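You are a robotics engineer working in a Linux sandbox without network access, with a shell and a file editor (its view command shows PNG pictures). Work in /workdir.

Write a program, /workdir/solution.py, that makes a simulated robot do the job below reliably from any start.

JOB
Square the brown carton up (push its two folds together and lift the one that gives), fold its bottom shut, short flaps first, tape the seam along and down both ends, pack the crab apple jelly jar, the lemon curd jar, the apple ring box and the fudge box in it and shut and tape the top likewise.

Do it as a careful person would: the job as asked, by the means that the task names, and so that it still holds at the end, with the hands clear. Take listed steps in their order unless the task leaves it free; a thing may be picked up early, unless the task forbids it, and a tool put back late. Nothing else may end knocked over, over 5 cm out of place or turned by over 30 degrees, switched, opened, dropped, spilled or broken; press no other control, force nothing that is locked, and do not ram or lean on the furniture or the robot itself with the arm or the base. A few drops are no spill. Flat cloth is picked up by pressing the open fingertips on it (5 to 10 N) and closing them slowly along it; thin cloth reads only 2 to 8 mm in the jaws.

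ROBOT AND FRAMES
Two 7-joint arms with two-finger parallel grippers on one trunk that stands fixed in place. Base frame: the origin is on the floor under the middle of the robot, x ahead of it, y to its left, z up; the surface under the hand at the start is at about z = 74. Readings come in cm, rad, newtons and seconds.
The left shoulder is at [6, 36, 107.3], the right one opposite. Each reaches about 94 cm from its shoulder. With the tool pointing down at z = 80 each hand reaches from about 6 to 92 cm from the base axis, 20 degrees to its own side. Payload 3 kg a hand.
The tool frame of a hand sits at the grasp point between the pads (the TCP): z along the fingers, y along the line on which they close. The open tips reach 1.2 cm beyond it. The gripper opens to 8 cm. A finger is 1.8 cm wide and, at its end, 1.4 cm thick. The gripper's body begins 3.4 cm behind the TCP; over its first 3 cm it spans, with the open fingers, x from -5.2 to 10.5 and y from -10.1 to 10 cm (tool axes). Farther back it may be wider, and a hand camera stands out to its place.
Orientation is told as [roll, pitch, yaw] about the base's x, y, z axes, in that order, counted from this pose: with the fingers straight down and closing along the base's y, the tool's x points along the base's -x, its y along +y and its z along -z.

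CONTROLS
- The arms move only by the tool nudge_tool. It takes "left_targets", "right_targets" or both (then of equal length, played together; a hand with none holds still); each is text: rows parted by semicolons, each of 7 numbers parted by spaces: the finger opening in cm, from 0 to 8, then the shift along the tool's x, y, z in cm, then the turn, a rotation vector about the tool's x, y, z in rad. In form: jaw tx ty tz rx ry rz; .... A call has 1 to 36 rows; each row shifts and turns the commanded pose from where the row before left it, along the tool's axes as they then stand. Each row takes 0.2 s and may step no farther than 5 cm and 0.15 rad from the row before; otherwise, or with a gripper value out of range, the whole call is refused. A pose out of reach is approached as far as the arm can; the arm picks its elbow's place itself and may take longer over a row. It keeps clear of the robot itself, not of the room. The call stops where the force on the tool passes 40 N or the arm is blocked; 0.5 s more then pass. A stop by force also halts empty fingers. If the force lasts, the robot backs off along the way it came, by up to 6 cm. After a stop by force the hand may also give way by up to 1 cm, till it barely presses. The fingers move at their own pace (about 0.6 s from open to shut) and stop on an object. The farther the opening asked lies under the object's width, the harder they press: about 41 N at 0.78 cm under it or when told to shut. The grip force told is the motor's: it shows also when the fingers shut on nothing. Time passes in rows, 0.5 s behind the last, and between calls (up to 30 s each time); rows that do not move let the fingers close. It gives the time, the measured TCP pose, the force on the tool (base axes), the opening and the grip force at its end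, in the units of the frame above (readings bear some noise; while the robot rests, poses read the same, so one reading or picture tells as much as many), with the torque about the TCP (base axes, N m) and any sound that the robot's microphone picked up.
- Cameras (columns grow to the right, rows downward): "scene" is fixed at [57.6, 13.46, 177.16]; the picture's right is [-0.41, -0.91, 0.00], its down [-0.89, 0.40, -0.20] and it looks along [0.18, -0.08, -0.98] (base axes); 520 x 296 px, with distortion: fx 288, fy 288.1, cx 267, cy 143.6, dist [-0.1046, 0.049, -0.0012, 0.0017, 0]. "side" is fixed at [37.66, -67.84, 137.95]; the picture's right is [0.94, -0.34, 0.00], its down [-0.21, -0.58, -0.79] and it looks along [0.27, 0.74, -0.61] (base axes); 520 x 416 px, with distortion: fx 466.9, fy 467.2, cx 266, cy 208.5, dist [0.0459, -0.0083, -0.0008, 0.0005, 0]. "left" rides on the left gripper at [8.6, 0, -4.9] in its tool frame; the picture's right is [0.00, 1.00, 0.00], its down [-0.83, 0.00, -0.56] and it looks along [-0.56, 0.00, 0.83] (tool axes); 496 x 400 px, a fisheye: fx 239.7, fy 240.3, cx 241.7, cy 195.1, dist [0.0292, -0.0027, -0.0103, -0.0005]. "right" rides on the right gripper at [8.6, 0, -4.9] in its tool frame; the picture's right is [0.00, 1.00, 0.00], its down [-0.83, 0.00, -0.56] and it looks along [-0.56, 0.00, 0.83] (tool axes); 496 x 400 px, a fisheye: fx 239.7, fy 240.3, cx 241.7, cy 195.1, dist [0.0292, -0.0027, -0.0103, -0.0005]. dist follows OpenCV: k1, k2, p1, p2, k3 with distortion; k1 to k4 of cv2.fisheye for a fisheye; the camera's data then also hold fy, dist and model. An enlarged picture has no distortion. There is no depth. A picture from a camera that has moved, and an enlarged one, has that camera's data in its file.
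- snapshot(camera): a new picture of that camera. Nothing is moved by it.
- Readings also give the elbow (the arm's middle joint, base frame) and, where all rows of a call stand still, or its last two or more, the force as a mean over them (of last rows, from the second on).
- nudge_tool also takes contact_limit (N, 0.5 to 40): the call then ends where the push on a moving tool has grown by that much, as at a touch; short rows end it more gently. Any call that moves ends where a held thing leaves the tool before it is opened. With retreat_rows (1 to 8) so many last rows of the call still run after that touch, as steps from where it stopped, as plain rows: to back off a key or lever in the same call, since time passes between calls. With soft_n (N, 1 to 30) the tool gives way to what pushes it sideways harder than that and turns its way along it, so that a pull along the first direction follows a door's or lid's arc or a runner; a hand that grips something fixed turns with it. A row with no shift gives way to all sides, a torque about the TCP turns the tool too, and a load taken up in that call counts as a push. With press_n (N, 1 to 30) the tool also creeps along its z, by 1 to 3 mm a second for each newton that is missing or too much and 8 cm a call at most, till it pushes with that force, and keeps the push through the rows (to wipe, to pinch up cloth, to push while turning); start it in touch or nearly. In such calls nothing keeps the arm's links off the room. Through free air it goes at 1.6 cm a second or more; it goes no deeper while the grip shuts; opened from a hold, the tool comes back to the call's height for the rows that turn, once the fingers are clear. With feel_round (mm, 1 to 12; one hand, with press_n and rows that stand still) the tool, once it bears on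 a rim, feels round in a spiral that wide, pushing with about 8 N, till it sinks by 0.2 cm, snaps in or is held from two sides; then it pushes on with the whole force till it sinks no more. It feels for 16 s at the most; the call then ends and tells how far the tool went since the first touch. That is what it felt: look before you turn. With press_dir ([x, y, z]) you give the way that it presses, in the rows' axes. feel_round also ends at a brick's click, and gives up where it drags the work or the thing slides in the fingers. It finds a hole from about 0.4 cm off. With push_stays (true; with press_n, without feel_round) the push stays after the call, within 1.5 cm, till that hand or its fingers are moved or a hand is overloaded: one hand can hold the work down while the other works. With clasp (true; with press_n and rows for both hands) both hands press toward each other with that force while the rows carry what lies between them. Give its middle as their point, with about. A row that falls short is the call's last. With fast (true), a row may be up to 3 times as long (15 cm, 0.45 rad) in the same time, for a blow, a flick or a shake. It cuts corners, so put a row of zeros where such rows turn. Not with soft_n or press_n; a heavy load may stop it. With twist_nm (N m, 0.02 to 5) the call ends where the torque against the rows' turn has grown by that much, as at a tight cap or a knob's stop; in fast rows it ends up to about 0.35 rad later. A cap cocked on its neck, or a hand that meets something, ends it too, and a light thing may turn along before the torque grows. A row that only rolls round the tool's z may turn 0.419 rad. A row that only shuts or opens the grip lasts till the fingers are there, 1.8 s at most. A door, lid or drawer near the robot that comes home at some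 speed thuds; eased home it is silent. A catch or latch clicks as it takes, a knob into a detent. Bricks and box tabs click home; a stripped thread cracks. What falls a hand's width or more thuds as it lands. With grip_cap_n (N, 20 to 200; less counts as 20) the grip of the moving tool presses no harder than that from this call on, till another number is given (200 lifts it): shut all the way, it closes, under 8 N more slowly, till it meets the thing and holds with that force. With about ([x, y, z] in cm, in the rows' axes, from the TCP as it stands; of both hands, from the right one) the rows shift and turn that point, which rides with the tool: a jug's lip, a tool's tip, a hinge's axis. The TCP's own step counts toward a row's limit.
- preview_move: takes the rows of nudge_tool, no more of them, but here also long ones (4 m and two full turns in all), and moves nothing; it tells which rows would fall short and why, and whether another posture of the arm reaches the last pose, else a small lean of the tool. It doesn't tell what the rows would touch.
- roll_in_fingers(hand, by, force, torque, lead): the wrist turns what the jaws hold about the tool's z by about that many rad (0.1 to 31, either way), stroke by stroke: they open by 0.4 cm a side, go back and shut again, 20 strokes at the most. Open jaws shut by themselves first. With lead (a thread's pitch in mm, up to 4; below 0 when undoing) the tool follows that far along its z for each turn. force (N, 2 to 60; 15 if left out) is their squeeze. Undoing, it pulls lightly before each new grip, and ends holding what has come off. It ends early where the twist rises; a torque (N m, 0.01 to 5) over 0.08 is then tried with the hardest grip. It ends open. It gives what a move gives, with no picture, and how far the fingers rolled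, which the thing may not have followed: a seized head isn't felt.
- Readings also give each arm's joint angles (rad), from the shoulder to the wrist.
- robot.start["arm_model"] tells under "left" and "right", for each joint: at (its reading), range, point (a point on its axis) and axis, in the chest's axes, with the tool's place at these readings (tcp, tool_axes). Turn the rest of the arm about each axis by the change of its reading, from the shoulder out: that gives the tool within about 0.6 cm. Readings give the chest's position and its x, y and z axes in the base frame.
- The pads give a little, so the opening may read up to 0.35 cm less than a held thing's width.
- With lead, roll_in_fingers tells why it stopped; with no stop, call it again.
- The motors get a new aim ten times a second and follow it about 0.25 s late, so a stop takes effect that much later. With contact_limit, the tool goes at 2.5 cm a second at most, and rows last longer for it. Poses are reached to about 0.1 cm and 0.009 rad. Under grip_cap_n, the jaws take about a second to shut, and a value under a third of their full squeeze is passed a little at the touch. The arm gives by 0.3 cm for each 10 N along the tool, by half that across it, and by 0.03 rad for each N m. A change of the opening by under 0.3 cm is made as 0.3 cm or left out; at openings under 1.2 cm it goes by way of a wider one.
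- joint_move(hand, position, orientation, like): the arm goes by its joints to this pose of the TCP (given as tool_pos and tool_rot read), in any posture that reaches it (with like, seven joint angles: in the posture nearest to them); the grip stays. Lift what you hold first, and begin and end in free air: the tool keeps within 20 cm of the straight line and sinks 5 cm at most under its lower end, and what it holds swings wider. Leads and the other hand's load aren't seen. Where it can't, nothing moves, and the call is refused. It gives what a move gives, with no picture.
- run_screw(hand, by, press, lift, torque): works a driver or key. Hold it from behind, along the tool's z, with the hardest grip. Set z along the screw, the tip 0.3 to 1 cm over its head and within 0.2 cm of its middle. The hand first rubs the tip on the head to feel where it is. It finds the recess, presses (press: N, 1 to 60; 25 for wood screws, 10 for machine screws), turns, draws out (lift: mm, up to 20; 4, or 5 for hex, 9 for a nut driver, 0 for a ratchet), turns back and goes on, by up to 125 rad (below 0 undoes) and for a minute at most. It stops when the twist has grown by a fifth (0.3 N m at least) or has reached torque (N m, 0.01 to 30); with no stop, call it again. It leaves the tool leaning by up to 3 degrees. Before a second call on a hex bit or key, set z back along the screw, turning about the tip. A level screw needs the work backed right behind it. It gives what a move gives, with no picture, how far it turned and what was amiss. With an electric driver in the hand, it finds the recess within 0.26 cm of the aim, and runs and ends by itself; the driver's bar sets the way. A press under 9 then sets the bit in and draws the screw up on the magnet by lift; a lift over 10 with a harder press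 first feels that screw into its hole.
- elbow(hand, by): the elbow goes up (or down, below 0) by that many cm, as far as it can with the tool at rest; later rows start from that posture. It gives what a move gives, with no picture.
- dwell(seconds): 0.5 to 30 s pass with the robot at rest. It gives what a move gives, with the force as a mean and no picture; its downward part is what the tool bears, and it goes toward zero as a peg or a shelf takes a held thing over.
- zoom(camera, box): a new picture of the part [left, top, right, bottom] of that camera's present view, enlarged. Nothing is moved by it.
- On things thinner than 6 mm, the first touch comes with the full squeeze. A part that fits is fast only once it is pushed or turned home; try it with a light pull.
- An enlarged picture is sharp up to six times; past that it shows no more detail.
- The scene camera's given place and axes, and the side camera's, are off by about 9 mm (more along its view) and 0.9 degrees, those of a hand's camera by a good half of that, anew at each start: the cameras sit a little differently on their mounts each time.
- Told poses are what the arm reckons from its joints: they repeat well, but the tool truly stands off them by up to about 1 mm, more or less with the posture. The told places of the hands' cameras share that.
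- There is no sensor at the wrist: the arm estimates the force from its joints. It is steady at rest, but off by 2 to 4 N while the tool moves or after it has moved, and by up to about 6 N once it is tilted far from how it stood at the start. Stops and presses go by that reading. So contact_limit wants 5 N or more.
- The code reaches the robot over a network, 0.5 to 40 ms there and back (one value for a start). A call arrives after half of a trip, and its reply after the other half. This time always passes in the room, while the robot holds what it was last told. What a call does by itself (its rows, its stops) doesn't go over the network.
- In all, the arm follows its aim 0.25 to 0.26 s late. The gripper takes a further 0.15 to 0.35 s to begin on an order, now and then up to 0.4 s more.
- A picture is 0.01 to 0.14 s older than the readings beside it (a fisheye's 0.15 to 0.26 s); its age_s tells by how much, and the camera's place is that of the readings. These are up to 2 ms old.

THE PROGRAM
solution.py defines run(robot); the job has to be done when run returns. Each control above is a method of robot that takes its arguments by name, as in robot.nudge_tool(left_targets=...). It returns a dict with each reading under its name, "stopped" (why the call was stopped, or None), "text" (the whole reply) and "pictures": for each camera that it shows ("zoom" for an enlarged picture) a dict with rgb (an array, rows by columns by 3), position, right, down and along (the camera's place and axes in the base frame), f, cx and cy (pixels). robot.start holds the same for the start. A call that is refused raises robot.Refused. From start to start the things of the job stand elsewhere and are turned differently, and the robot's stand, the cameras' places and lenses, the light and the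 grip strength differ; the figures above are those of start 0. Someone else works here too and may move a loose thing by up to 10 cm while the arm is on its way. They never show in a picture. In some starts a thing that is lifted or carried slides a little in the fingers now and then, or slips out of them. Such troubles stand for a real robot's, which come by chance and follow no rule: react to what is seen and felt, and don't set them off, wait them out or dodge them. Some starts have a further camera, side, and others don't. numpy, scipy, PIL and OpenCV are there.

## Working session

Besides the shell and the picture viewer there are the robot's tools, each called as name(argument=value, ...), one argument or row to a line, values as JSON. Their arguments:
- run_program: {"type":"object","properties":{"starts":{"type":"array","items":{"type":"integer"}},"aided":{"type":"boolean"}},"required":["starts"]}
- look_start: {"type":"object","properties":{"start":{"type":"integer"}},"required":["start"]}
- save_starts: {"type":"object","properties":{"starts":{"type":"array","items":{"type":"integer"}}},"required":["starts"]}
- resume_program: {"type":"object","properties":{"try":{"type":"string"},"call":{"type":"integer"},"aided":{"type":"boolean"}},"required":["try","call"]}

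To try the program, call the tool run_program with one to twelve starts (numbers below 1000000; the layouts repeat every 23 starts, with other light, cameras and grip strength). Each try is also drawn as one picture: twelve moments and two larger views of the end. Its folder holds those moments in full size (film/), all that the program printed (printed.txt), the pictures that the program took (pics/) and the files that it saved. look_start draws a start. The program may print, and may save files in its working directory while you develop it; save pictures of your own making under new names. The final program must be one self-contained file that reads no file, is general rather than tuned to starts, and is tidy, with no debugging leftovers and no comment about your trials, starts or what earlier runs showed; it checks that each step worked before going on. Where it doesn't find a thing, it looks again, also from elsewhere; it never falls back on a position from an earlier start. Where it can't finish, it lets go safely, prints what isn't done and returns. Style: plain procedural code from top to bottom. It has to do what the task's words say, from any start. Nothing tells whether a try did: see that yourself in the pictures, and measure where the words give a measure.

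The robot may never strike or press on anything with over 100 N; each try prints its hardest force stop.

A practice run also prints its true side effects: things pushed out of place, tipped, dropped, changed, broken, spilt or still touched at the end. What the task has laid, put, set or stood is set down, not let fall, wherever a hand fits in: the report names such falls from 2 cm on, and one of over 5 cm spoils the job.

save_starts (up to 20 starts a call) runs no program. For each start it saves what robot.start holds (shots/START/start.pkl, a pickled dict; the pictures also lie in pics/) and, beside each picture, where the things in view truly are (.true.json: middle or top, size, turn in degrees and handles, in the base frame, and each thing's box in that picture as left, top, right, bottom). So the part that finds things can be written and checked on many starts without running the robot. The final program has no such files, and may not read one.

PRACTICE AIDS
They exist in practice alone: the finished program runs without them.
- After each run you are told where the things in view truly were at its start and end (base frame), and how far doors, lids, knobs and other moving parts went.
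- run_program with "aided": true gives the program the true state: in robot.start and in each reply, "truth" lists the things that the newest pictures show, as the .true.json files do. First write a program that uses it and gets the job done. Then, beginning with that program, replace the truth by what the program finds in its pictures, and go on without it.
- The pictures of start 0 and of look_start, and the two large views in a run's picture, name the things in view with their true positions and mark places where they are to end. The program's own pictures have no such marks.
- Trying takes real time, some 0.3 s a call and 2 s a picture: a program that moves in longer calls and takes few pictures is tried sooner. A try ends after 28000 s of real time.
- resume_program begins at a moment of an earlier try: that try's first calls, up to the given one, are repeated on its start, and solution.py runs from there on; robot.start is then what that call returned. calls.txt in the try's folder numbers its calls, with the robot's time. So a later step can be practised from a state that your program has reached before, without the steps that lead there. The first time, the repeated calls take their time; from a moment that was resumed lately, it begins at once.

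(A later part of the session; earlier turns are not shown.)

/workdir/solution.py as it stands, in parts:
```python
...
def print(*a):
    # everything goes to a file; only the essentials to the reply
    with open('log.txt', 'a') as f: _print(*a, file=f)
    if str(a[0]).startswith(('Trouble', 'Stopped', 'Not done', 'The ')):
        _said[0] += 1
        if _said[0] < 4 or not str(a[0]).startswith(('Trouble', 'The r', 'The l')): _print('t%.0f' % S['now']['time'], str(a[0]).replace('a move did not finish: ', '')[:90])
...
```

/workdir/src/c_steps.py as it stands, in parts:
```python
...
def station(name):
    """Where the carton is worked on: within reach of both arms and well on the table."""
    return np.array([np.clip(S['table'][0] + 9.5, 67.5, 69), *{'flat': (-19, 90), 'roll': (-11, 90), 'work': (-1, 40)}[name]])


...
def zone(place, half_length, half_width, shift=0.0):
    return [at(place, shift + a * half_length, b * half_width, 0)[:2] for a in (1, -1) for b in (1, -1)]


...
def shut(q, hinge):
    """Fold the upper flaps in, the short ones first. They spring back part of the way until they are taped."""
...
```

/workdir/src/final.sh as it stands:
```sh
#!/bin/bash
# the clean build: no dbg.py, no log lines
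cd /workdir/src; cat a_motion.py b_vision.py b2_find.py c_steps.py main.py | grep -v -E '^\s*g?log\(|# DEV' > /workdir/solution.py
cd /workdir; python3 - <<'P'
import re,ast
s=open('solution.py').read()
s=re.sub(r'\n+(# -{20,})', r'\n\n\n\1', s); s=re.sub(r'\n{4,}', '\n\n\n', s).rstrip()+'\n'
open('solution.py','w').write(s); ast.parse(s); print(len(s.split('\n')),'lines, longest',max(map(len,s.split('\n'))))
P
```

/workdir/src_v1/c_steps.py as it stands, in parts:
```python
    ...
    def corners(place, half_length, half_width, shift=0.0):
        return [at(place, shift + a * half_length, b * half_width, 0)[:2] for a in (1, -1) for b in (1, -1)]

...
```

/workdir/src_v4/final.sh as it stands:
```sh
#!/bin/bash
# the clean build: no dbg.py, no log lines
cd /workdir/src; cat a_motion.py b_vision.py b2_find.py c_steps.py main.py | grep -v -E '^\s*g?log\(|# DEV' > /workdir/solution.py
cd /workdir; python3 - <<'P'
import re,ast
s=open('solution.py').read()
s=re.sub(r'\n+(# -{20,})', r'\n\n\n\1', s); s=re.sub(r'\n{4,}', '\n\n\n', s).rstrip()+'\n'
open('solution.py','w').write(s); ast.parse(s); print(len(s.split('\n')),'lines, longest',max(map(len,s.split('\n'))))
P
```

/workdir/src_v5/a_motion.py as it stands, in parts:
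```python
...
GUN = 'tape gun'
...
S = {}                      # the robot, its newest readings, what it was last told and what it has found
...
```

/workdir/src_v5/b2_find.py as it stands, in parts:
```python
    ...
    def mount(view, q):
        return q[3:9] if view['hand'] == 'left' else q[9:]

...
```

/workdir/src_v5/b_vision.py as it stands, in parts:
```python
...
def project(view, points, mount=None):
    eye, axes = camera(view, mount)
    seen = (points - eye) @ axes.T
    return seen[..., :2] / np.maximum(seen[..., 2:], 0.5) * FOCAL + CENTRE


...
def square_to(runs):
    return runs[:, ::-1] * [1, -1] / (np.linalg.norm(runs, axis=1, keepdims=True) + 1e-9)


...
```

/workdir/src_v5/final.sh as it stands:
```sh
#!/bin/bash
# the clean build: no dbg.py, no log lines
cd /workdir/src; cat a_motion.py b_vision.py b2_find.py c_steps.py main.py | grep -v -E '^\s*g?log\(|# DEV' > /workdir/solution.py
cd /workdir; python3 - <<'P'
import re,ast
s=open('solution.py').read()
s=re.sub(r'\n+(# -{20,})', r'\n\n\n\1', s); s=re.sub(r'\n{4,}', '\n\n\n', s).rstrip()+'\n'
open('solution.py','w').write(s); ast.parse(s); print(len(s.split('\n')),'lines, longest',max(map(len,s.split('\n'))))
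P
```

```bash
cd /workdir && src/final.sh && awk 'length>135 {print FILENAME": "FNR": "length": "$0}' solution.py; python3 -m pyflakes solution.py 2>/dev/null
```

```text
1602 lines, longest 164
solution.py: 29: 164: HAND = np.array([[x, y, -BODY] for x in (-2.5, 2.5) for y in range(-10, 11, 5)] + [[-5.2, 0, -4.3], [7.3, 0, -4.7], [10.5, 0, -4.7], [0, -4.4, TIP], [0, 4.4, TIP]])
solution.py: 522: 137:     """Move the model's edges onto those in the views; doubt tells how far each number may be off. Gives the share of edges found too."""
solution.py: 534: 136:             run = project(view, corners[0][start] * (0.99 - way) + corners[0][end] * (way + 0.01), mount and mount(view, q)) - pixels[0]
solution.py: 628: 154:     S['table'] = np.percentile(x.min(axis=0)[top.any(axis=0)], 35), np.nanpercentile(np.nanmin(y, axis=1), 20), np.nanpercentile(np.nanmax(y, axis=1), 80)
solution.py: 766: 136:     q, found = fit_edges(views, model, [*place, *np.zeros(12)], [1, 1, 2] + [0.4] * 12, (7, 6, 5, 4, 3, 3, 2, 2, 1.4, 1.4, 1, 1), mount)
solution.py: 821: 149:         points = np.array([[at(q, a, b + db, hinge + z) + d * run for db in (-0.3, 0, 0.3) for d in (-0.5, 0, 0.5)] for b in (-1.1, -3.9, 1.1, 3.9)])
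solution.py: 826: 137:     ends = [np.median([contrast(view, side * (LONG / 2 + CARD), -z, UP) for z in (2.0, 2.6, 3.2)]) for side, view in zip((1, -1), views)]
solution.py: 849: 137:             fits = [(*find_carton(views, [*middle, q[2] + turn, *q[3:]], hinge), hinge) for q, hinge in guesses for turn in (0, -45, 45)]
solution.py: 917: 139:     A good that is far off is taken by its near end with a leaning hand. The fingers may stand askew to it, since it turns as they shut."""
solution.py: 962: 136:     """Set a good down on a spot, with the hand at one of the yaws. It comes over at a height, and the TCP goes no lower than lowest."""
solution.py: 1000: 138:     for corners in (*zones, zone(station('roll'), 33, 12), zone(S['at'][GUN], 6, 10.5, 2), *(zone(S['at'][n], 6.5, 6.5) for n in others)):
```

```bash
cd /workdir/src && python3 - <<'P'
def sub(f, pairs):
    s=open(f).read()
    for a,b in pairs:
        assert s.count(a)==1,(f,a)
        s=s.replace(a,b)
    open(f,'w').write(s)
sub('a_motion.py',[("for y in range(-10, 11, 5)] + [[-5.2, 0, -4.3],","for y in range(-10, 11, 5)]\n                + [[-5.2, 0, -4.3],")])
sub('b_vision.py',[('''each number may be off. Gives the share of edges found too."""''','''each number may be off.

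    Gives the numbers and the share of the edges that was found."""'''),
('''            run = project(view, corners[0][start] * (0.99 - way) + corners[0][end] * (way + 0.01), mount and mount(view, q)) - pixels[0]
            normals = square_to(run)
''','''            ahead = corners[0][start] * (0.99 - way) + corners[0][end] * (way + 0.01)
            normals = square_to(project(view, ahead, mount and mount(view, q)) - pixels[0])
''')])
sub('b2_find.py',[("    S['table'] = np.percentile(x.min(axis=0)[top.any(axis=0)], 35), np.nanpercentile(np.nanmin(y, axis=1), 20), np.nanpercentile(np.nanmax(y, axis=1), 80)",
"    S['table'] = (np.percentile(x.min(axis=0)[top.any(axis=0)], 35),\n                  np.nanpercentile(np.nanmin(y, axis=1), 20), np.nanpercentile(np.nanmax(y, axis=1), 80))"),
("[1, 1, 2] + [0.4] * 12, (7, 6,","[1, 1, 2] + [0.4] * 12,\n                         (7, 6,"),
("for d in (-0.5, 0, 0.5)] for b in","for d in (-0.5, 0, 0.5)]\n                           for b in"),
("for z in (2.0, 2.6, 3.2)]) for side, view","for z in (2.0, 2.6, 3.2)])\n            for side, view")])
sub('c_steps.py',[("hinge), hinge) for q, hinge in guesses for turn in","hinge), hinge)\n                    for q, hinge in guesses for turn in"),
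("with a leaning hand. The fingers may stand askew to it, since it turns as they shut.\"\"\"","with a leaning hand.\n    The fingers may stand askew to it, since it turns as they shut.\"\"\""),
("at one of the yaws. It comes over at a height, and the TCP goes no lower than lowest.\"\"\"","at one of the yaws.\n\n    It comes over at a height, and the TCP goes no lower than lowest.\"\"\""),
("    for corners in (*zones, zone(station('roll'), 33, 12), zone(S['at'][GUN], 6, 10.5, 2), *(zone(S['at'][n], 6.5, 6.5) for n in others)):",
"    zones += zone(station('roll'), 33, 12), zone(S['at'][GUN], 6, 10.5, 2), *(zone(S['at'][other], 6.5, 6.5) for other in others)\n    for corners in zones:")])
P
./final.sh; cd ..; awk 'length>135 {print FNR": "length}' solution.py; grep -n -i -E "DEV|log\(|trial|start [0-9]|run [0-9]|debug|open\(" solution.py; python3 -c "
import ast,sys
src=open('solution.py').read(); t=ast.parse(src)
import re
names=[n.name for n in t.body if isinstance(n,(ast.FunctionDef,ast.ClassDef))]+[x.id for n in t.body if isinstance(n,ast.Assign) for y in n.targets for x in ast.walk(y) if isinstance(x,ast.Name)]
print('unused',[n for n in names if len(re.findall(r'\b'+n+r'\b',src))<2])
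"; python3 -c "import solution" ; python3 --version; cp solution.py solution_v5.py; rm -rf src_v5; cp -r src src_v5
```

```text
1614 lines, longest 135
331:    level = np.log(cv2.GaussianBlur(rgb, (0, 0), 1.0) + 6)
511:    level = np.log(sum(sample(view['rgb'], line + k * beside) for k in (-1, 0, 1)) / 3 + 20)
828:        level = np.log(sample(view['rgb'], project(view, points)).mean(axis=1) + 20)
unused []
Python 3.13.15
```

run_program(
  starts=[200,201,202,203,204,205,206,207,208,209,210,211],
  aided=false,
)

```text
start 200: the program ran to its end; ended at 1295 s after 535 calls; force stops 0; side effects: none; picture: runs/088_start200/film.png
truly, at the start (base frame, cm): brown carton middle [72.8, 17.3, 74.2], turned -109.0 degrees; crab apple jelly jar middle [57.6, 35.2, 77.1], turned -92.0 degrees; brown carton inside top [68.8, 18.7, 81.8], turned -109.0 degrees; lemon curd jar middle [61.9, -27.1, 77.1], turned 164.0 degrees; apple ring box middle [81.4, 39.5, 77.0], turned 0.0 degrees; fudge box middle [65.3, -13.3, 76.0], turned 13.0 degrees; brown carton left bottom flap middle [66.0, 22.9, 74.8], turned to 0.0 degrees (shut 90.0, open 0.0); brown carton front bottom flap middle [64.6, 20.1, 74.2], turned to 0.0 degrees (shut 90.0, open 0.0); brown carton right wall middle [66.9, 0.3, 74.4], turned to 2.0 degrees (shut 90.0, open 0.0); brown carton right top flap middle [74.7, -2.4, 74.4], turned to -0.0 degrees (shut 90.0, open 0.0); brown carton back wall middle [67.9, 3.2, 75.1], turned to 178.0 degrees (shut 90.0, open 0.0); brown carton right bottom flap middle [59.1, 3.0, 74.4], turned to -0.0 degrees (shut 90.0, open 0.0); brown carton left wall middle [73.8, 20.2, 74.8], turned to 2.0 degrees (shut 90.0, open 0.0); brown carton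 back top flap middle [76.0, 0.3, 75.1], turned to 0.0 degrees (shut 90.0, open 0.0); brown carton back bottom flap middle [59.7, 6.0, 75.1], turned to 0.0 degrees (shut 90.0, open 0.0); brown carton left top flap middle [81.6, 17.5, 74.8], turned to 0.0 degrees (shut 90.0, open 0.0)
truly, at the end (base frame, cm): brown carton middle [73.5, -6.7, 79.0], turned -141.0 degrees; crab apple jelly jar middle [66.9, -7.4, 77.8], turned -121.0 degrees; brown carton inside top [68.7, -0.8, 74.8], turned -141.0 degrees; lemon curd jar middle [69.3, 5.2, 77.8], turned -82.0 degrees; apple ring box middle [73.8, -0.2, 77.7], turned -51.0 degrees; fudge box middle [62.4, -2.0, 76.7], turned 129.0 degrees; brown carton right top flap middle [63.0, -5.2, 83.4], turned to 89.7 degrees (shut 90.0, open 0.0); brown carton right wall middle [60.1, -7.7, 79.0], turned to 87.6 degrees (shut 90.0, open 0.0); brown carton back top flap middle [65.8, 1.8, 83.8], turned to 90.0 degrees (shut 90.0, open 0.0); brown carton front top flap middle [71.1, -3.8, 83.8], turned to 90.0 degrees (shut 90.0, open 0.0); brown carton back wall middle [63.4, 4.8, 79.0], turned to 92.4 degrees (shut 90.0, open 0.0); brown carton left top flap middle [73.9, 3.3, 83.4], turned to 89.7 degrees (shut 90.0, open 0.0); brown carton right bottom flap middle [63.0, -5.2, 74.5], turned to 89.7 degrees (shut 90.0, open 0.0); brown carton left wall middle [76.7, 5.8, 79.0], turned to 87.6 degrees (shut 90.0, open 0.0); brown carton back bottom flap middle [65.8, 1.8, 74.2], turned to 90.0 degrees (shut 90.0, open 0.0); brown carton front bottom flap middle [71.1, -3.8, 74.2], turned to 90.0 degrees (shut 90.0, open 0.0)
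truly, parts that move: brown carton left bottom flap turns from 90 (shut) to 0 (open) degrees: 0 at the start, 0 to 112.6 on the way, 89.7 at the end; brown carton front bottom flap turns from 90 (shut) to 0 (open) degrees: 0 at the start, -1.1 to 90.3 on the way, 90 at the end; brown carton right wall turns from 90 (shut) to 0 (open) degrees: 2 at the start, 2 to 135 on the way, 87.6 at the end; brown carton right top flap turns from 90 (shut) to 0 (open) degrees: -0 at the start, -125.1 to 104.8 on the way, 89.7 at the end; brown carton back wall turns from 90 (shut) to 0 (open) degrees: 178 at the start, 45 to 178 on the way, 92.4 at the end; brown carton right bottom flap turns from 90 (shut) to 0 (open) degrees: -0 at the start, -0 to 117.4 on the way, 89.7 at the end; brown carton left wall turns from 90 (shut) to 0 (open) degrees: 2 at the start, 2 to 135 on the way, 87.6 at the end; brown carton back top flap turns from 90 (shut) to 0 (open) degrees: 0 at the start, -127 to 90.3 on the way, 90 at the end
The carton is packed and taped.

start 201: the program ran to its end; ended at 1047 s after 457 calls; force stops 0; side effects: none; picture: runs/088_start201/film.png
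truly, at the start (base frame, cm): brown carton middle [73.6, -3.1, 74.2], turned -78.0 degrees; crab apple jelly jar middle [84.1, 19.4, 77.1], turned 17.0 degrees; brown carton inside top [69.5, -4.0, 81.8], turned -78.0 degrees; lemon curd jar middle [74.6, -34.7, 77.1], turned -68.0 degrees; apple ring box middle [74.2, 24.0, 77.0], turned 2.0 degrees; fudge box middle [91.4, -31.1, 76.0], turned -41.0 degrees; brown carton back bottom flap middle [68.4, -19.6, 75.1], turned to 0.0 degrees (shut 90.0, open 0.0); brown carton right bottom flap middle [69.4, -22.5, 74.4], turned to -0.0 degrees (shut 90.0, open 0.0); brown carton back wall middle [76.8, -17.8, 75.1], turned to 178.0 degrees (shut 90.0, open 0.0); brown carton right wall middle [77.5, -20.7, 74.4], turned to 2.0 degrees (shut 90.0, open 0.0); brown carton front bottom flap middle [65.2, -5.0, 74.2], turned to 0.0 degrees (shut 90.0, open 0.0); brown carton back top flap middle [85.3, -15.9, 75.1], turned to 0.0 degrees (shut 90.0, open 0.0); brown carton left bottom flap middle [64.9, -2.0, 74.8], turned to 0.0 degrees (shut 90.0, open 0.0); brown carton left wall middle [73.0, -0.2, 74.8], turned to 2.0 degrees (shut 90.0, open 0.0); red tape gun middle [80.0, 37.3, 76.9], turned -3.0 degrees; brown carton front top flap middle [82.0, -1.3, 74.2], turned to 0.0 degrees (shut 90.0, open 0.0)
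truly, at the end (base frame, cm): brown carton middle [73.8, -6.0, 79.0], turned -139.0 degrees; crab apple jelly jar middle [67.5, -7.0, 77.8], turned -3.0 degrees; brown carton inside top [68.8, -0.2, 74.8], turned -139.0 degrees; lemon curd jar middle [69.4, 5.8, 77.8], turned 52.0 degrees; apple ring box middle [74.1, 0.4, 77.7], turned -49.0 degrees; fudge box middle [63.0, -1.7, 76.7], turned 131.0 degrees; brown carton right top flap middle [63.3, -4.7, 83.4], turned to 89.7 degrees (shut 90.0, open 0.0); brown carton right wall middle [60.5, -7.3, 79.0], turned to 87.5 degrees (shut 90.0, open 0.0); brown carton back top flap middle [65.8, 2.4, 83.8], turned to 89.9 degrees (shut 90.0, open 0.0); brown carton back wall middle [63.3, 5.3, 79.0], turned to 92.5 degrees (shut 90.0, open 0.0); brown carton front top flap middle [71.3, -3.1, 83.8], turned to 89.9 degrees (shut 90.0, open 0.0); brown carton left top flap middle [73.9, 4.0, 83.4], turned to 89.7 degrees (shut 90.0, open 0.0); red tape gun middle [80.8, 37.2, 76.9], turned -1.0 degrees; brown carton right bottom flap middle [63.3, -4.7, 74.5], turned to 89.7 degrees (shut 90.0, open 0.0); brown carton left wall middle [76.7, 6.6, 79.0], turned to 87.5 degrees (shut 90.0, open 0.0); brown carton back bottom flap middle [65.8, 2.4, 74.2], turned to 90.0 degrees (shut 90.0, open 0.0)
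truly, parts that move: brown carton back bottom flap turns from 90 (shut) to 0 (open) degrees: 0 at the start, -1.4 to 90.3 on the way, 90 at the end; brown carton right bottom flap turns from 90 (shut) to 0 (open) degrees: -0 at the start, -0 to 117.9 on the way, 89.7 at the end; brown carton back wall turns from 90 (shut) to 0 (open) degrees: 178 at the start, 45 to 178 on the way, 92.5 at the end; brown carton right wall turns from 90 (shut) to 0 (open) degrees: 2 at the start, 2 to 135 on the way, 87.5 at the end; brown carton front bottom flap turns from 90 (shut) to 0 (open) degrees: 0 at the start, -1.5 to 90.4 on the way, 90 at the end; brown carton back top flap turns from 90 (shut) to 0 (open) degrees: 0 at the start, -127.8 to 90.3 on the way, 89.9 at the end; brown carton left bottom flap turns from 90 (shut) to 0 (open) degrees: 0 at the start, 0 to 113.6 on the way, 89.7 at the end; brown carton left wall turns from 90 (shut) to 0 (open) degrees: 2 at the start, 2 to 135 on the way, 87.5 at the end
The carton is packed and taped.

start 202: the program ran to its end; ended at 1167 s after 499 calls; force stops 0; side effects: none; picture: runs/088_start202/film.png
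truly, at the start (base frame, cm): brown carton middle [73.7, 0.3, 74.2], turned -86.0 degrees; crab apple jelly jar middle [63.0, 21.3, 77.1], turned -60.0 degrees; brown carton inside top [69.5, 0.0, 81.8], turned -86.0 degrees; lemon curd jar middle [59.1, -30.0, 77.1], turned 22.0 degrees; apple ring box middle [74.6, 18.6, 77.0], turned 43.0 degrees; fudge box middle [71.5, -30.1, 76.0], turned 120.0 degrees; brown carton back bottom flap middle [66.1, -15.2, 75.1], turned to 0.0 degrees (shut 90.0, open 0.0); brown carton right bottom flap middle [66.6, -18.2, 74.4], turned to -0.0 degrees (shut 90.0, open 0.0); brown carton front bottom flap middle [65.1, -0.2, 74.2], turned to 0.0 degrees (shut 90.0, open 0.0); red tape gun middle [77.8, 38.0, 76.9], turned -15.0 degrees; brown carton back wall middle [74.7, -14.6, 75.1], turned to 178.0 degrees (shut 90.0, open 0.0); brown carton right wall middle [74.9, -17.7, 74.4], turned to 2.0 degrees (shut 90.0, open 0.0); brown carton left bottom flap middle [65.3, 2.8, 74.8], turned to 0.0 degrees (shut 90.0, open 0.0); brown carton left wall middle [73.5, 3.3, 74.8], turned to 2.0 degrees (shut 90.0, open 0.0); brown carton back top flap middle [83.3, -14.1, 75.1], turned to 0.0 degrees (shut 90.0, open 0.0); brown carton right top flap middle [83.1, -17.1, 74.4], turned to -0.0 degrees (shut 90.0, open 0.0)
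truly, at the end (base frame, cm): brown carton middle [72.5, -6.6, 79.0], turned -141.0 degrees; crab apple jelly jar middle [65.9, -7.4, 77.8], turned -70.0 degrees; brown carton inside top [67.7, -0.6, 74.8], turned -141.0 degrees; apple ring box middle [73.0, 0.0, 77.7], turned -50.0 degrees; fudge box middle [61.6, -1.4, 76.7], turned -51.0 degrees; brown carton right top flap middle [62.0, -5.1, 83.4], turned to 90.0 degrees (shut 90.0, open 0.0); brown carton right wall middle [59.2, -7.6, 79.0], turned to 87.6 degrees (shut 90.0, open 0.0); brown carton back top flap middle [64.7, 2.0, 83.8], turned to 90.3 degrees (shut 90.0, open 0.0); brown carton front top flap middle [70.1, -3.6, 83.8], turned to 90.3 degrees (shut 90.0, open 0.0); brown carton back wall middle [62.3, 4.9, 79.0], turned to 92.4 degrees (shut 90.0, open 0.0); brown carton left top flap middle [72.8, 3.4, 83.4], turned to 90.0 degrees (shut 90.0, open 0.0); red tape gun middle [78.1, 38.3, 76.9], turned -11.0 degrees; brown carton left wall middle [75.7, 6.0, 79.0], turned to 87.6 degrees (shut 90.0, open 0.0); brown carton back bottom flap middle [64.7, 2.0, 74.2], turned to 90.0 degrees (shut 90.0, open 0.0); brown carton front bottom flap middle [70.1, -3.6, 74.2], turned to 90.0 degrees (shut 90.0, open 0.0); brown carton left bottom flap middle [72.8, 3.4, 74.5], turned to 89.7 degrees (shut 90.0, open 0.0)
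truly, parts that move: brown carton back bottom flap turns from 90 (shut) to 0 (open) degrees: 0 at the start, -1.5 to 90.3 on the way, 90 at the end; brown carton right bottom flap turns from 90 (shut) to 0 (open) degrees: -0 at the start, -0 to 122 on the way, 89.7 at the end; brown carton front bottom flap turns from 90 (shut) to 0 (open) degrees: 0 at the start, -2.1 to 90.3 on the way, 90 at the end; brown carton back wall turns from 90 (shut) to 0 (open) degrees: 178 at the start, 45 to 178 on the way, 92.4 at the end; brown carton right wall turns from 90 (shut) to 0 (open) degrees: 2 at the start, 2 to 135 on the way, 87.6 at the end; brown carton left bottom flap turns from 90 (shut) to 0 (open) degrees: 0 at the start, 0 to 113.7 on the way, 89.7 at the end; brown carton left wall turns from 90 (shut) to 0 (open) degrees: 2 at the start, 2 to 135 on the way, 87.6 at the end; brown carton back top flap turns from 90 (shut) to 0 (open) degrees: 0 at the start, -125.3 to 90.3 on the way, 90.3 at the end
The carton is packed and taped.

start 203: the program ran to its end; ended at 1105 s after 476 calls; force stops 0; side effects: none; picture: runs/088_start203/film.png
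truly, at the start (base frame, cm): crab apple jelly jar middle [56.5, 19.7, 77.1], turned 68.0 degrees; brown carton inside top [68.8, 7.5, 81.8], turned -90.0 degrees; lemon curd jar middle [60.6, -26.9, 77.1], turned -67.0 degrees; apple ring box middle [79.4, 26.6, 77.0], turned -119.0 degrees; fudge box middle [72.1, -30.3, 76.0], turned -144.0 degrees; brown carton right bottom flap middle [64.8, -10.5, 74.4], turned to -0.0 degrees (shut 90.0, open 0.0); brown carton back bottom flap middle [64.4, -7.5, 75.1], turned to 0.0 degrees (shut 90.0, open 0.0); brown carton right wall middle [73.0, -10.6, 74.4], turned to 2.0 degrees (shut 90.0, open 0.0); brown carton back wall middle [73.0, -7.5, 75.1], turned to 178.0 degrees (shut 90.0, open 0.0); brown carton left bottom flap middle [64.8, 10.5, 74.8], turned to 0.0 degrees (shut 90.0, open 0.0); brown carton right top flap middle [81.2, -10.5, 74.4], turned to -0.0 degrees (shut 90.0, open 0.0); brown carton front bottom flap middle [64.4, 7.5, 74.2], turned to 0.0 degrees (shut 90.0, open 0.0); brown carton back top flap middle [81.6, -7.5, 75.1], turned to 0.0 degrees (shut 90.0, open 0.0); brown carton left wall middle [73.0, 10.5, 74.8], turned to 2.0 degrees (shut 90.0, open 0.0); red tape gun middle [72.9, 38.8, 76.9], turned 0.0 degrees; brown carton left top flap middle [81.2, 10.5, 74.8], turned to 0.0 degrees (shut 90.0, open 0.0)
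truly, at the end (base frame, cm): brown carton middle [73.9, -5.9, 79.0], turned -140.0 degrees; crab apple jelly jar middle [67.3, -6.5, 77.8], turned 57.0 degrees; brown carton inside top [69.0, 0.0, 74.8], turned -140.0 degrees; lemon curd jar middle [69.8, 5.9, 77.8], turned 47.0 degrees; apple ring box middle [74.0, 0.8, 77.7], turned 129.0 degrees; fudge box middle [62.9, -1.2, 76.7], turned -51.0 degrees; brown carton right top flap middle [63.4, -4.5, 83.4], turned to 89.7 degrees (shut 90.0, open 0.0); brown carton right wall middle [60.5, -7.1, 79.0], turned to 87.5 degrees (shut 90.0, open 0.0); red tape gun middle [73.5, 39.1, 76.9], turned 2.0 degrees; brown carton back top flap middle [66.1, 2.5, 83.8], turned to 90.0 degrees (shut 90.0, open 0.0); brown carton back wall middle [63.6, 5.5, 79.0], turned to 92.5 degrees (shut 90.0, open 0.0); brown carton front top flap middle [71.5, -3.0, 83.8], turned to 90.0 degrees (shut 90.0, open 0.0); brown carton left top flap middle [74.1, 4.0, 83.4], turned to 89.7 degrees (shut 90.0, open 0.0); brown carton right bottom flap middle [63.4, -4.5, 74.5], turned to 89.7 degrees (shut 90.0, open 0.0); brown carton left wall middle [77.0, 6.6, 79.0], turned to 87.5 degrees (shut 90.0, open 0.0); brown carton back bottom flap middle [66.1, 2.5, 74.2], turned to 90.0 degrees (shut 90.0, open 0.0)
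truly, parts that move: brown carton right bottom flap turns from 90 (shut) to 0 (open) degrees: -0 at the start, -0 to 117.3 on the way, 89.7 at the end; brown carton back bottom flap turns from 90 (shut) to 0 (open) degrees: 0 at the start, -1.5 to 90.3 on the way, 90 at the end; brown carton right wall turns from 90 (shut) to 0 (open) degrees: 2 at the start, 2 to 135 on the way, 87.5 at the end; brown carton back wall turns from 90 (shut) to 0 (open) degrees: 178 at the start, 45 to 178 on the way, 92.5 at the end; brown carton left bottom flap turns from 90 (shut) to 0 (open) degrees: 0 at the start, 0 to 113.4 on the way, 89.7 at the end; brown carton right top flap turns from 90 (shut) to 0 (open) degrees: -0 at the start, -123.9 to 104.1 on the way, 89.7 at the end; brown carton front bottom flap turns from 90 (shut) to 0 (open) degrees: 0 at the start, -1.6 to 90.3 on the way, 90 at the end; brown carton back top flap turns from 90 (shut) to 0 (open) degrees: 0 at the start, -126.9 to 90.3 on the way, 90 at the end
Trouble: a hand met something on its way
The carton is packed and taped.

start 204: the program ran to its end; ended at 1201 s after 571 calls; force stops 0; side effects: parcel gun on the floor; picture: runs/088_start204/film.png
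truly, at the start (base frame, cm): brown carton middle [64.9, 7.7, 74.2], turned -92.0 degrees; crab apple jelly jar middle [60.5, 26.0, 77.1], turned -101.0 degrees; brown carton inside top [60.6, 7.8, 81.8], turned -92.0 degrees; lemon curd jar middle [68.3, -21.3, 77.1], turned 118.0 degrees; apple ring box middle [81.8, 26.7, 77.0], turned -143.0 degrees; fudge box middle [79.1, -28.1, 76.0], turned -11.0 degrees; brown carton right bottom flap middle [56.1, -10.1, 74.4], turned to -0.0 degrees (shut 90.0, open 0.0); brown carton back bottom flap middle [55.8, -7.1, 75.1], turned to 0.0 degrees (shut 90.0, open 0.0); brown carton right wall middle [64.4, -10.3, 74.4], turned to 2.0 degrees (shut 90.0, open 0.0); brown carton back wall middle [64.5, -7.3, 75.1], turned to 178.0 degrees (shut 90.0, open 0.0); brown carton left bottom flap middle [56.7, 10.9, 74.8], turned to 0.0 degrees (shut 90.0, open 0.0); brown carton back top flap middle [73.1, -7.5, 75.1], turned to 0.0 degrees (shut 90.0, open 0.0); brown carton front bottom flap middle [56.2, 7.9, 74.2], turned to 0.0 degrees (shut 90.0, open 0.0); brown carton left wall middle [64.9, 10.7, 74.8], turned to 2.0 degrees (shut 90.0, open 0.0); brown carton left top flap middle [73.2, 10.5, 74.8], turned to 0.0 degrees (shut 90.0, open 0.0); brown carton front top flap middle [73.5, 7.4, 74.2], turned to 0.0 degrees (shut 90.0, open 0.0)
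truly, at the end (base frame, cm): brown carton middle [73.0, -7.0, 79.0], turned -142.0 degrees; crab apple jelly jar middle [66.5, -7.6, 77.8], turned -103.0 degrees; brown carton inside top [68.3, -1.0, 74.8], turned -142.0 degrees; lemon curd jar middle [69.4, 4.7, 77.8], turned -134.0 degrees; apple ring box middle [73.3, -0.5, 77.7], turned 128.0 degrees; fudge box middle [62.6, -2.0, 76.7], turned 128.0 degrees; brown carton right top flap middle [62.5, -5.3, 83.5], turned to 88.3 degrees (shut 90.0, open 0.0); brown carton back top flap middle [64.4, 2.9, 86.9], turned to 36.0 degrees (shut 90.0, open 0.0); brown carton front top flap middle [71.5, -5.1, 86.7], turned to 39.6 degrees (shut 90.0, open 0.0); brown carton right wall middle [59.6, -7.7, 79.0], turned to 87.5 degrees (shut 90.0, open 0.0); brown carton back wall middle [63.0, 4.7, 79.0], turned to 92.5 degrees (shut 90.0, open 0.0); brown carton left top flap middle [73.5, 3.0, 83.5], turned to 88.4 degrees (shut 90.0, open 0.0); brown carton right bottom flap middle [62.5, -5.3, 74.5], turned to 89.7 degrees (shut 90.0, open 0.0); brown carton left wall middle [76.4, 5.5, 79.0], turned to 87.5 degrees (shut 90.0, open 0.0); brown carton back bottom flap middle [65.4, 1.7, 74.2], turned to 90.0 degrees (shut 90.0, open 0.0); brown carton front bottom flap middle [70.6, -4.0, 74.2], turned to 90.0 degrees (shut 90.0, open 0.0)
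truly, parts that move: brown carton right bottom flap turns from 90 (shut) to 0 (open) degrees: -0 at the start, -0 to 115.6 on the way, 89.7 at the end; brown carton back bottom flap turns from 90 (shut) to 0 (open) degrees: 0 at the start, -1.5 to 90.3 on the way, 90 at the end; brown carton right wall turns from 90 (shut) to 0 (open) degrees: 2 at the start, 2 to 135 on the way, 87.5 at the end; brown carton back wall turns from 90 (shut) to 0 (open) degrees: 178 at the start, 45 to 178 on the way, 92.5 at the end; brown carton left bottom flap turns from 90 (shut) to 0 (open) degrees: 0 at the start, 0 to 113.3 on the way, 89.7 at the end; brown carton back top flap turns from 90 (shut) to 0 (open) degrees: 0 at the start, -124.6 to 89.9 on the way, 36 at the end; brown carton front bottom flap turns from 90 (shut) to 0 (open) degrees: 0 at the start, -0.6 to 90.4 on the way, 90 at the end; brown carton left wall turns from 90 (shut) to 0 (open) degrees: 2 at the start, 2 to 135 on the way, 87.5 at the end
Trouble: a move did not finish: stopped in row 12 (right hand): the held thing left the tool; the commanded pose is now the measured one
Trouble: a move did not finish: stopped in row 5 (left hand): the held thing left the tool; the commanded pose is now the measured one
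Trouble: a move did not finish: stopped in row 29 (left hand): the held thing left the tool; the commanded pose is now the measured one
Trouble: the tape gun is not to be found
Stopped: the tape gun is not at hand.
Not done: tape its top, put the tape gun back.

start 205: the program ran to its end; ended at 1029 s after 441 calls; force stops 0; side effects: none; picture: runs/088_start205/film.png
truly, at the start (base frame, cm): brown carton middle [70.2, 6.6, 74.2], turned -95.0 degrees; crab apple jelly jar middle [62.6, 26.8, 77.1], turned -55.0 degrees; brown carton inside top [66.0, 7.0, 81.8], turned -95.0 degrees; lemon curd jar middle [72.3, -21.7, 77.1], turned -8.0 degrees; apple ring box middle [72.0, 23.1, 77.0], turned 6.0 degrees; fudge box middle [85.0, -29.5, 76.0], turned 177.0 degrees; brown carton left bottom flap middle [62.3, 10.3, 74.8], turned to 0.0 degrees (shut 90.0, open 0.0); brown carton front bottom flap middle [61.6, 7.3, 74.2], turned to 0.0 degrees (shut 90.0, open 0.0); brown carton left wall middle [70.5, 9.6, 74.8], turned to 2.0 degrees (shut 90.0, open 0.0); red tape gun middle [71.9, 43.2, 76.9], turned -4.0 degrees; brown carton back bottom flap middle [60.4, -7.6, 75.1], turned to 0.0 degrees (shut 90.0, open 0.0); brown carton left top flap middle [78.7, 8.9, 74.8], turned to 0.0 degrees (shut 90.0, open 0.0); brown carton front top flap middle [78.8, 5.9, 74.2], turned to 0.0 degrees (shut 90.0, open 0.0)
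truly, at the end (base frame, cm): brown carton middle [72.7, -7.3, 79.0], turned -142.0 degrees; crab apple jelly jar middle [66.1, -7.7, 77.8], turned -76.0 degrees; brown carton inside top [67.9, -1.2, 74.8], turned -142.0 degrees; lemon curd jar middle [68.7, 4.7, 77.8], turned 100.0 degrees; apple ring box middle [72.9, -0.8, 77.7], turned -52.0 degrees; fudge box middle [61.8, -2.2, 76.7], turned -52.0 degrees; brown carton right top flap middle [62.2, -5.6, 83.4], turned to 89.8 degrees (shut 90.0, open 0.0); brown carton right wall middle [59.3, -8.1, 79.0], turned to 87.5 degrees (shut 90.0, open 0.0); brown carton front top flap middle [70.3, -4.3, 83.8], turned to 90.1 degrees (shut 90.0, open 0.0); red tape gun middle [71.9, 43.6, 76.9], turned -2.0 degrees; brown carton back top flap middle [65.0, 1.4, 83.8], turned to 90.1 degrees (shut 90.0, open 0.0); brown carton back wall middle [62.6, 4.4, 79.0], turned to 92.5 degrees (shut 90.0, open 0.0); brown carton left top flap middle [73.1, 2.7, 83.4], turned to 89.8 degrees (shut 90.0, open 0.0); brown carton right bottom flap middle [62.2, -5.6, 74.5], turned to 89.7 degrees (shut 90.0, open 0.0); brown carton left wall middle [76.0, 5.2, 79.0], turned to 87.5 degrees (shut 90.0, open 0.0); brown carton front bottom flap middle [70.3, -4.3, 74.2], turned to 90.0 degrees (shut 90.0, open 0.0)
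truly, parts that move: brown carton left bottom flap turns from 90 (shut) to 0 (open) degrees: 0 at the start, 0 to 113.3 on the way, 89.7 at the end; brown carton front bottom flap turns from 90 (shut) to 0 (open) degrees: 0 at the start, -0.6 to 90.3 on the way, 90 at the end; brown carton left wall turns from 90 (shut) to 0 (open) degrees: 2 at the start, 2 to 135 on the way, 87.5 at the end; brown carton back bottom flap turns from 90 (shut) to 0 (open) degrees: 0 at the start, -1.5 to 90.3 on the way, 90 at the end; brown carton left top flap turns from 90 (shut) to 0 (open) degrees: 0 at the start, -124.1 to 102.2 on the way, 89.8 at the end; brown carton front top flap turns from 90 (shut) to 0 (open) degrees: 0 at the start, -125.2 to 90.3 on the way, 90.1 at the end; brown carton right bottom flap turns from 90 (shut) to 0 (open) degrees: -0 at the start, -0 to 118.1 on the way, 89.7 at the end; brown carton right wall turns from 90 (shut) to 0 (open) degrees: 2 at the start, 2 to 135 on the way, 87.5 at the end
The carton is packed and taped.

start 206: the program ran to its end; ended at 1180 s after 501 calls; force stops 0; side effects: none; picture: runs/088_start206/film.png
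truly, at the start (base frame, cm): crab apple jelly jar middle [57.2, 34.7, 77.1], turned 160.0 degrees; brown carton inside top [68.6, 14.8, 81.8], turned -99.0 degrees; lemon curd jar middle [72.6, -26.6, 77.1], turned 94.0 degrees; apple ring box middle [82.2, 33.9, 77.0], turned -105.0 degrees; fudge box middle [71.4, -16.0, 76.0], turned 156.0 degrees; brown carton left bottom flap middle [65.1, 18.4, 74.8], turned to 0.0 degrees (shut 90.0, open 0.0); brown carton front bottom flap middle [64.2, 15.5, 74.2], turned to 0.0 degrees (shut 90.0, open 0.0); brown carton right bottom flap middle [61.7, -2.4, 74.4], turned to -0.0 degrees (shut 90.0, open 0.0); brown carton back bottom flap middle [61.8, 0.7, 75.1], turned to 0.0 degrees (shut 90.0, open 0.0); brown carton right wall middle [69.9, -3.7, 74.4], turned to 2.0 degrees (shut 90.0, open 0.0); brown carton back wall middle [70.4, -0.7, 75.1], turned to 178.0 degrees (shut 90.0, open 0.0); brown carton left wall middle [73.2, 17.1, 74.8], turned to 2.0 degrees (shut 90.0, open 0.0); brown carton right top flap middle [78.0, -5.0, 74.4], turned to -0.0 degrees (shut 90.0, open 0.0); brown carton back top flap middle [78.9, -2.1, 75.1], turned to 0.0 degrees (shut 90.0, open 0.0)
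truly, at the end (base frame, cm): brown carton middle [73.3, -6.8, 79.0], turned -142.0 degrees; crab apple jelly jar middle [66.6, -7.2, 77.8], turned 130.0 degrees; brown carton inside top [68.6, -0.7, 74.8], turned -142.0 degrees; lemon curd jar middle [69.1, 5.3, 77.8], turned -152.0 degrees; apple ring box middle [73.6, -0.4, 77.7], turned 128.0 degrees; fudge box middle [62.3, -1.8, 76.7], turned -53.0 degrees; brown carton right top flap middle [62.8, -5.0, 83.4], turned to 89.7 degrees (shut 90.0, open 0.0); brown carton right wall middle [59.9, -7.5, 79.0], turned to 87.5 degrees (shut 90.0, open 0.0); brown carton back top flap middle [65.7, 1.9, 83.8], turned to 90.0 degrees (shut 90.0, open 0.0); brown carton front top flap middle [71.0, -3.8, 83.8], turned to 90.0 degrees (shut 90.0, open 0.0); brown carton back wall middle [63.3, 4.9, 79.0], turned to 92.5 degrees (shut 90.0, open 0.0); brown carton left top flap middle [73.8, 3.2, 83.4], turned to 89.7 degrees (shut 90.0, open 0.0); brown carton right bottom flap middle [62.8, -5.0, 74.5], turned to 89.7 degrees (shut 90.0, open 0.0); brown carton left wall middle [76.7, 5.7, 79.0], turned to 87.5 degrees (shut 90.0, open 0.0); brown carton back bottom flap middle [65.7, 1.9, 74.2], turned to 90.0 degrees (shut 90.0, open 0.0); brown carton front bottom flap middle [71.0, -3.8, 74.2], turned to 90.0 degrees (shut 90.0, open 0.0)
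truly, parts that move: brown carton left bottom flap turns from 90 (shut) to 0 (open) degrees: 0 at the start, 0 to 114 on the way, 89.7 at the end; brown carton front bottom flap turns from 90 (shut) to 0 (open) degrees: 0 at the start, -1 to 90.3 on the way, 90 at the end; brown carton right bottom flap turns from 90 (shut) to 0 (open) degrees: -0 at the start, -0 to 117.8 on the way, 89.7 at the end; brown carton back bottom flap turns from 90 (shut) to 0 (open) degrees: 0 at the start, -1.5 to 90.3 on the way, 90 at the end; brown carton right wall turns from 90 (shut) to 0 (open) degrees: 2 at the start, 2 to 135 on the way, 87.5 at the end; brown carton back wall turns from 90 (shut) to 0 (open) degrees: 178 at the start, 45 to 178 on the way, 92.5 at the end; brown carton left wall turns from 90 (shut) to 0 (open) degrees: 2 at the start, 2 to 135 on the way, 87.5 at the end; brown carton right top flap turns from 90 (shut) to 0 (open) degrees: -0 at the start, -123.7 to 102.4 on the way, 89.7 at the end
Trouble: a move did not finish: stopped in row 1 (left hand): the held thing left the tool; the commanded pose is now the measured one
The carton is packed and taped.

start 207: the program ran to its end; ended at 1147 s after 501 calls; force stops 0; side effects: none; picture: runs/088_start207/film.png
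truly, at the start (base frame, cm): brown carton middle [73.0, 12.5, 74.2], turned -90.0 degrees; crab apple jelly jar middle [55.9, 22.4, 77.1], turned -130.0 degrees; brown carton inside top [68.8, 12.5, 81.8], turned -90.0 degrees; lemon curd jar middle [70.3, -16.9, 77.1], turned 107.0 degrees; apple ring box middle [77.2, 29.0, 77.0], turned 180.0 degrees; fudge box middle [67.6, -27.2, 76.0], turned -27.0 degrees; brown carton right bottom flap middle [64.8, -5.5, 74.4], turned to -0.0 degrees (shut 90.0, open 0.0); brown carton left bottom flap middle [64.8, 15.5, 74.8], turned to 0.0 degrees (shut 90.0, open 0.0); brown carton back bottom flap middle [64.4, -2.5, 75.1], turned to 0.0 degrees (shut 90.0, open 0.0); brown carton front bottom flap middle [64.4, 12.5, 74.2], turned to 0.0 degrees (shut 90.0, open 0.0); brown carton back wall middle [73.0, -2.5, 75.1], turned to 178.0 degrees (shut 90.0, open 0.0); brown carton left wall middle [73.0, 15.5, 74.8], turned to 2.0 degrees (shut 90.0, open 0.0); brown carton right top flap middle [81.2, -5.5, 74.4], turned to -0.0 degrees (shut 90.0, open 0.0); brown carton back top flap middle [81.6, -2.5, 75.1], turned to 0.0 degrees (shut 90.0, open 0.0); red tape gun middle [72.9, 43.8, 76.9], turned 0.0 degrees; brown carton left top flap middle [81.2, 15.5, 74.8], turned to 0.0 degrees (shut 90.0, open 0.0)
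truly, at the end (base frame, cm): brown carton middle [75.1, -14.6, 79.0], turned -91.0 degrees; crab apple jelly jar middle [71.3, -19.6, 77.8], turned -100.0 degrees; brown carton inside top [67.4, -14.4, 74.8], turned -91.0 degrees; lemon curd jar middle [63.4, -9.6, 77.8], turned -102.0 degrees; apple ring box middle [70.3, -10.3, 77.7], turned 178.0 degrees; fudge box middle [64.3, -19.5, 76.7], turned 177.0 degrees; brown carton right top flap middle [67.1, -21.6, 83.4], turned to 89.7 degrees (shut 90.0, open 0.0); brown carton back top flap middle [63.5, -15.0, 83.8], turned to 90.0 degrees (shut 90.0, open 0.0); brown carton right wall middle [67.1, -25.4, 79.0], turned to 87.5 degrees (shut 90.0, open 0.0); brown carton front top flap middle [71.3, -14.5, 83.8], turned to 90.0 degrees (shut 90.0, open 0.0); brown carton back wall middle [59.7, -14.9, 79.0], turned to 92.5 degrees (shut 90.0, open 0.0); brown carton left top flap middle [67.7, -7.9, 83.4], turned to 89.7 degrees (shut 90.0, open 0.0); brown carton right bottom flap middle [67.1, -21.6, 74.5], turned to 89.7 degrees (shut 90.0, open 0.0); brown carton back bottom flap middle [63.5, -15.0, 74.2], turned to 90.0 degrees (shut 90.0, open 0.0); brown carton front bottom flap middle [71.3, -14.5, 74.2], turned to 90.0 degrees (shut 90.0, open 0.0); red tape gun middle [74.8, 43.9, 76.9], turned 2.0 degrees
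truly, parts that move: brown carton right bottom flap turns from 90 (shut) to 0 (open) degrees: -0 at the start, -0 to 117.7 on the way, 89.7 at the end; brown carton left bottom flap turns from 90 (shut) to 0 (open) degrees: 0 at the start, 0 to 114.5 on the way, 89.7 at the end; brown carton back bottom flap turns from 90 (shut) to 0 (open) degrees: 0 at the start, -1.9 to 90.3 on the way, 90 at the end; brown carton front bottom flap turns from 90 (shut) to 0 (open) degrees: 0 at the start, -0.8 to 90.4 on the way, 90 at the end; brown carton back wall turns from 90 (shut) to 0 (open) degrees: 178 at the start, 45 to 178 on the way, 92.5 at the end; brown carton left wall turns from 90 (shut) to 0 (open) degrees: 2 at the start, 2 to 135 on the way, 87.5 at the end; brown carton right top flap turns from 90 (shut) to 0 (open) degrees: -0 at the start, -124.3 to 104.5 on the way, 89.7 at the end; brown carton back top flap turns from 90 (shut) to 0 (open) degrees: 0 at the start, -124.7 to 90.2 on the way, 90 at the end
Trouble: a move did not finish: stopped in row 19 (left hand): the held thing left the tool; the commanded pose is now the measured one
The carton is packed and taped.

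start 208: the program ran to its end; ended at 1036 s after 437 calls; force stops 0; side effects: none; picture: runs/088_start208/film.png
truly, at the start (base frame, cm): crab apple jelly jar middle [73.1, 24.5, 77.1], turned -38.0 degrees; brown carton inside top [65.9, 2.7, 81.8], turned -77.0 degrees; lemon curd jar middle [84.3, -23.4, 77.1], turned 99.0 degrees; apple ring box middle [90.6, 13.6, 77.0], turned -57.0 degrees; fudge box middle [76.0, -29.7, 76.0], turned -94.0 degrees; brown carton left bottom flap middle [61.2, 4.7, 74.8], turned to 0.0 degrees (shut 90.0, open 0.0); brown carton front bottom flap middle [61.6, 1.7, 74.2], turned to 0.0 degrees (shut 90.0, open 0.0); brown carton left wall middle [69.3, 6.6, 74.8], turned to 2.0 degrees (shut 90.0, open 0.0); brown carton left top flap middle [77.3, 8.5, 74.8], turned to 0.0 degrees (shut 90.0, open 0.0); brown carton front top flap middle [78.4, 5.7, 74.2], turned to 0.0 degrees (shut 90.0, open 0.0); brown carton back bottom flap middle [65.0, -12.9, 75.1], turned to 0.0 degrees (shut 90.0, open 0.0)
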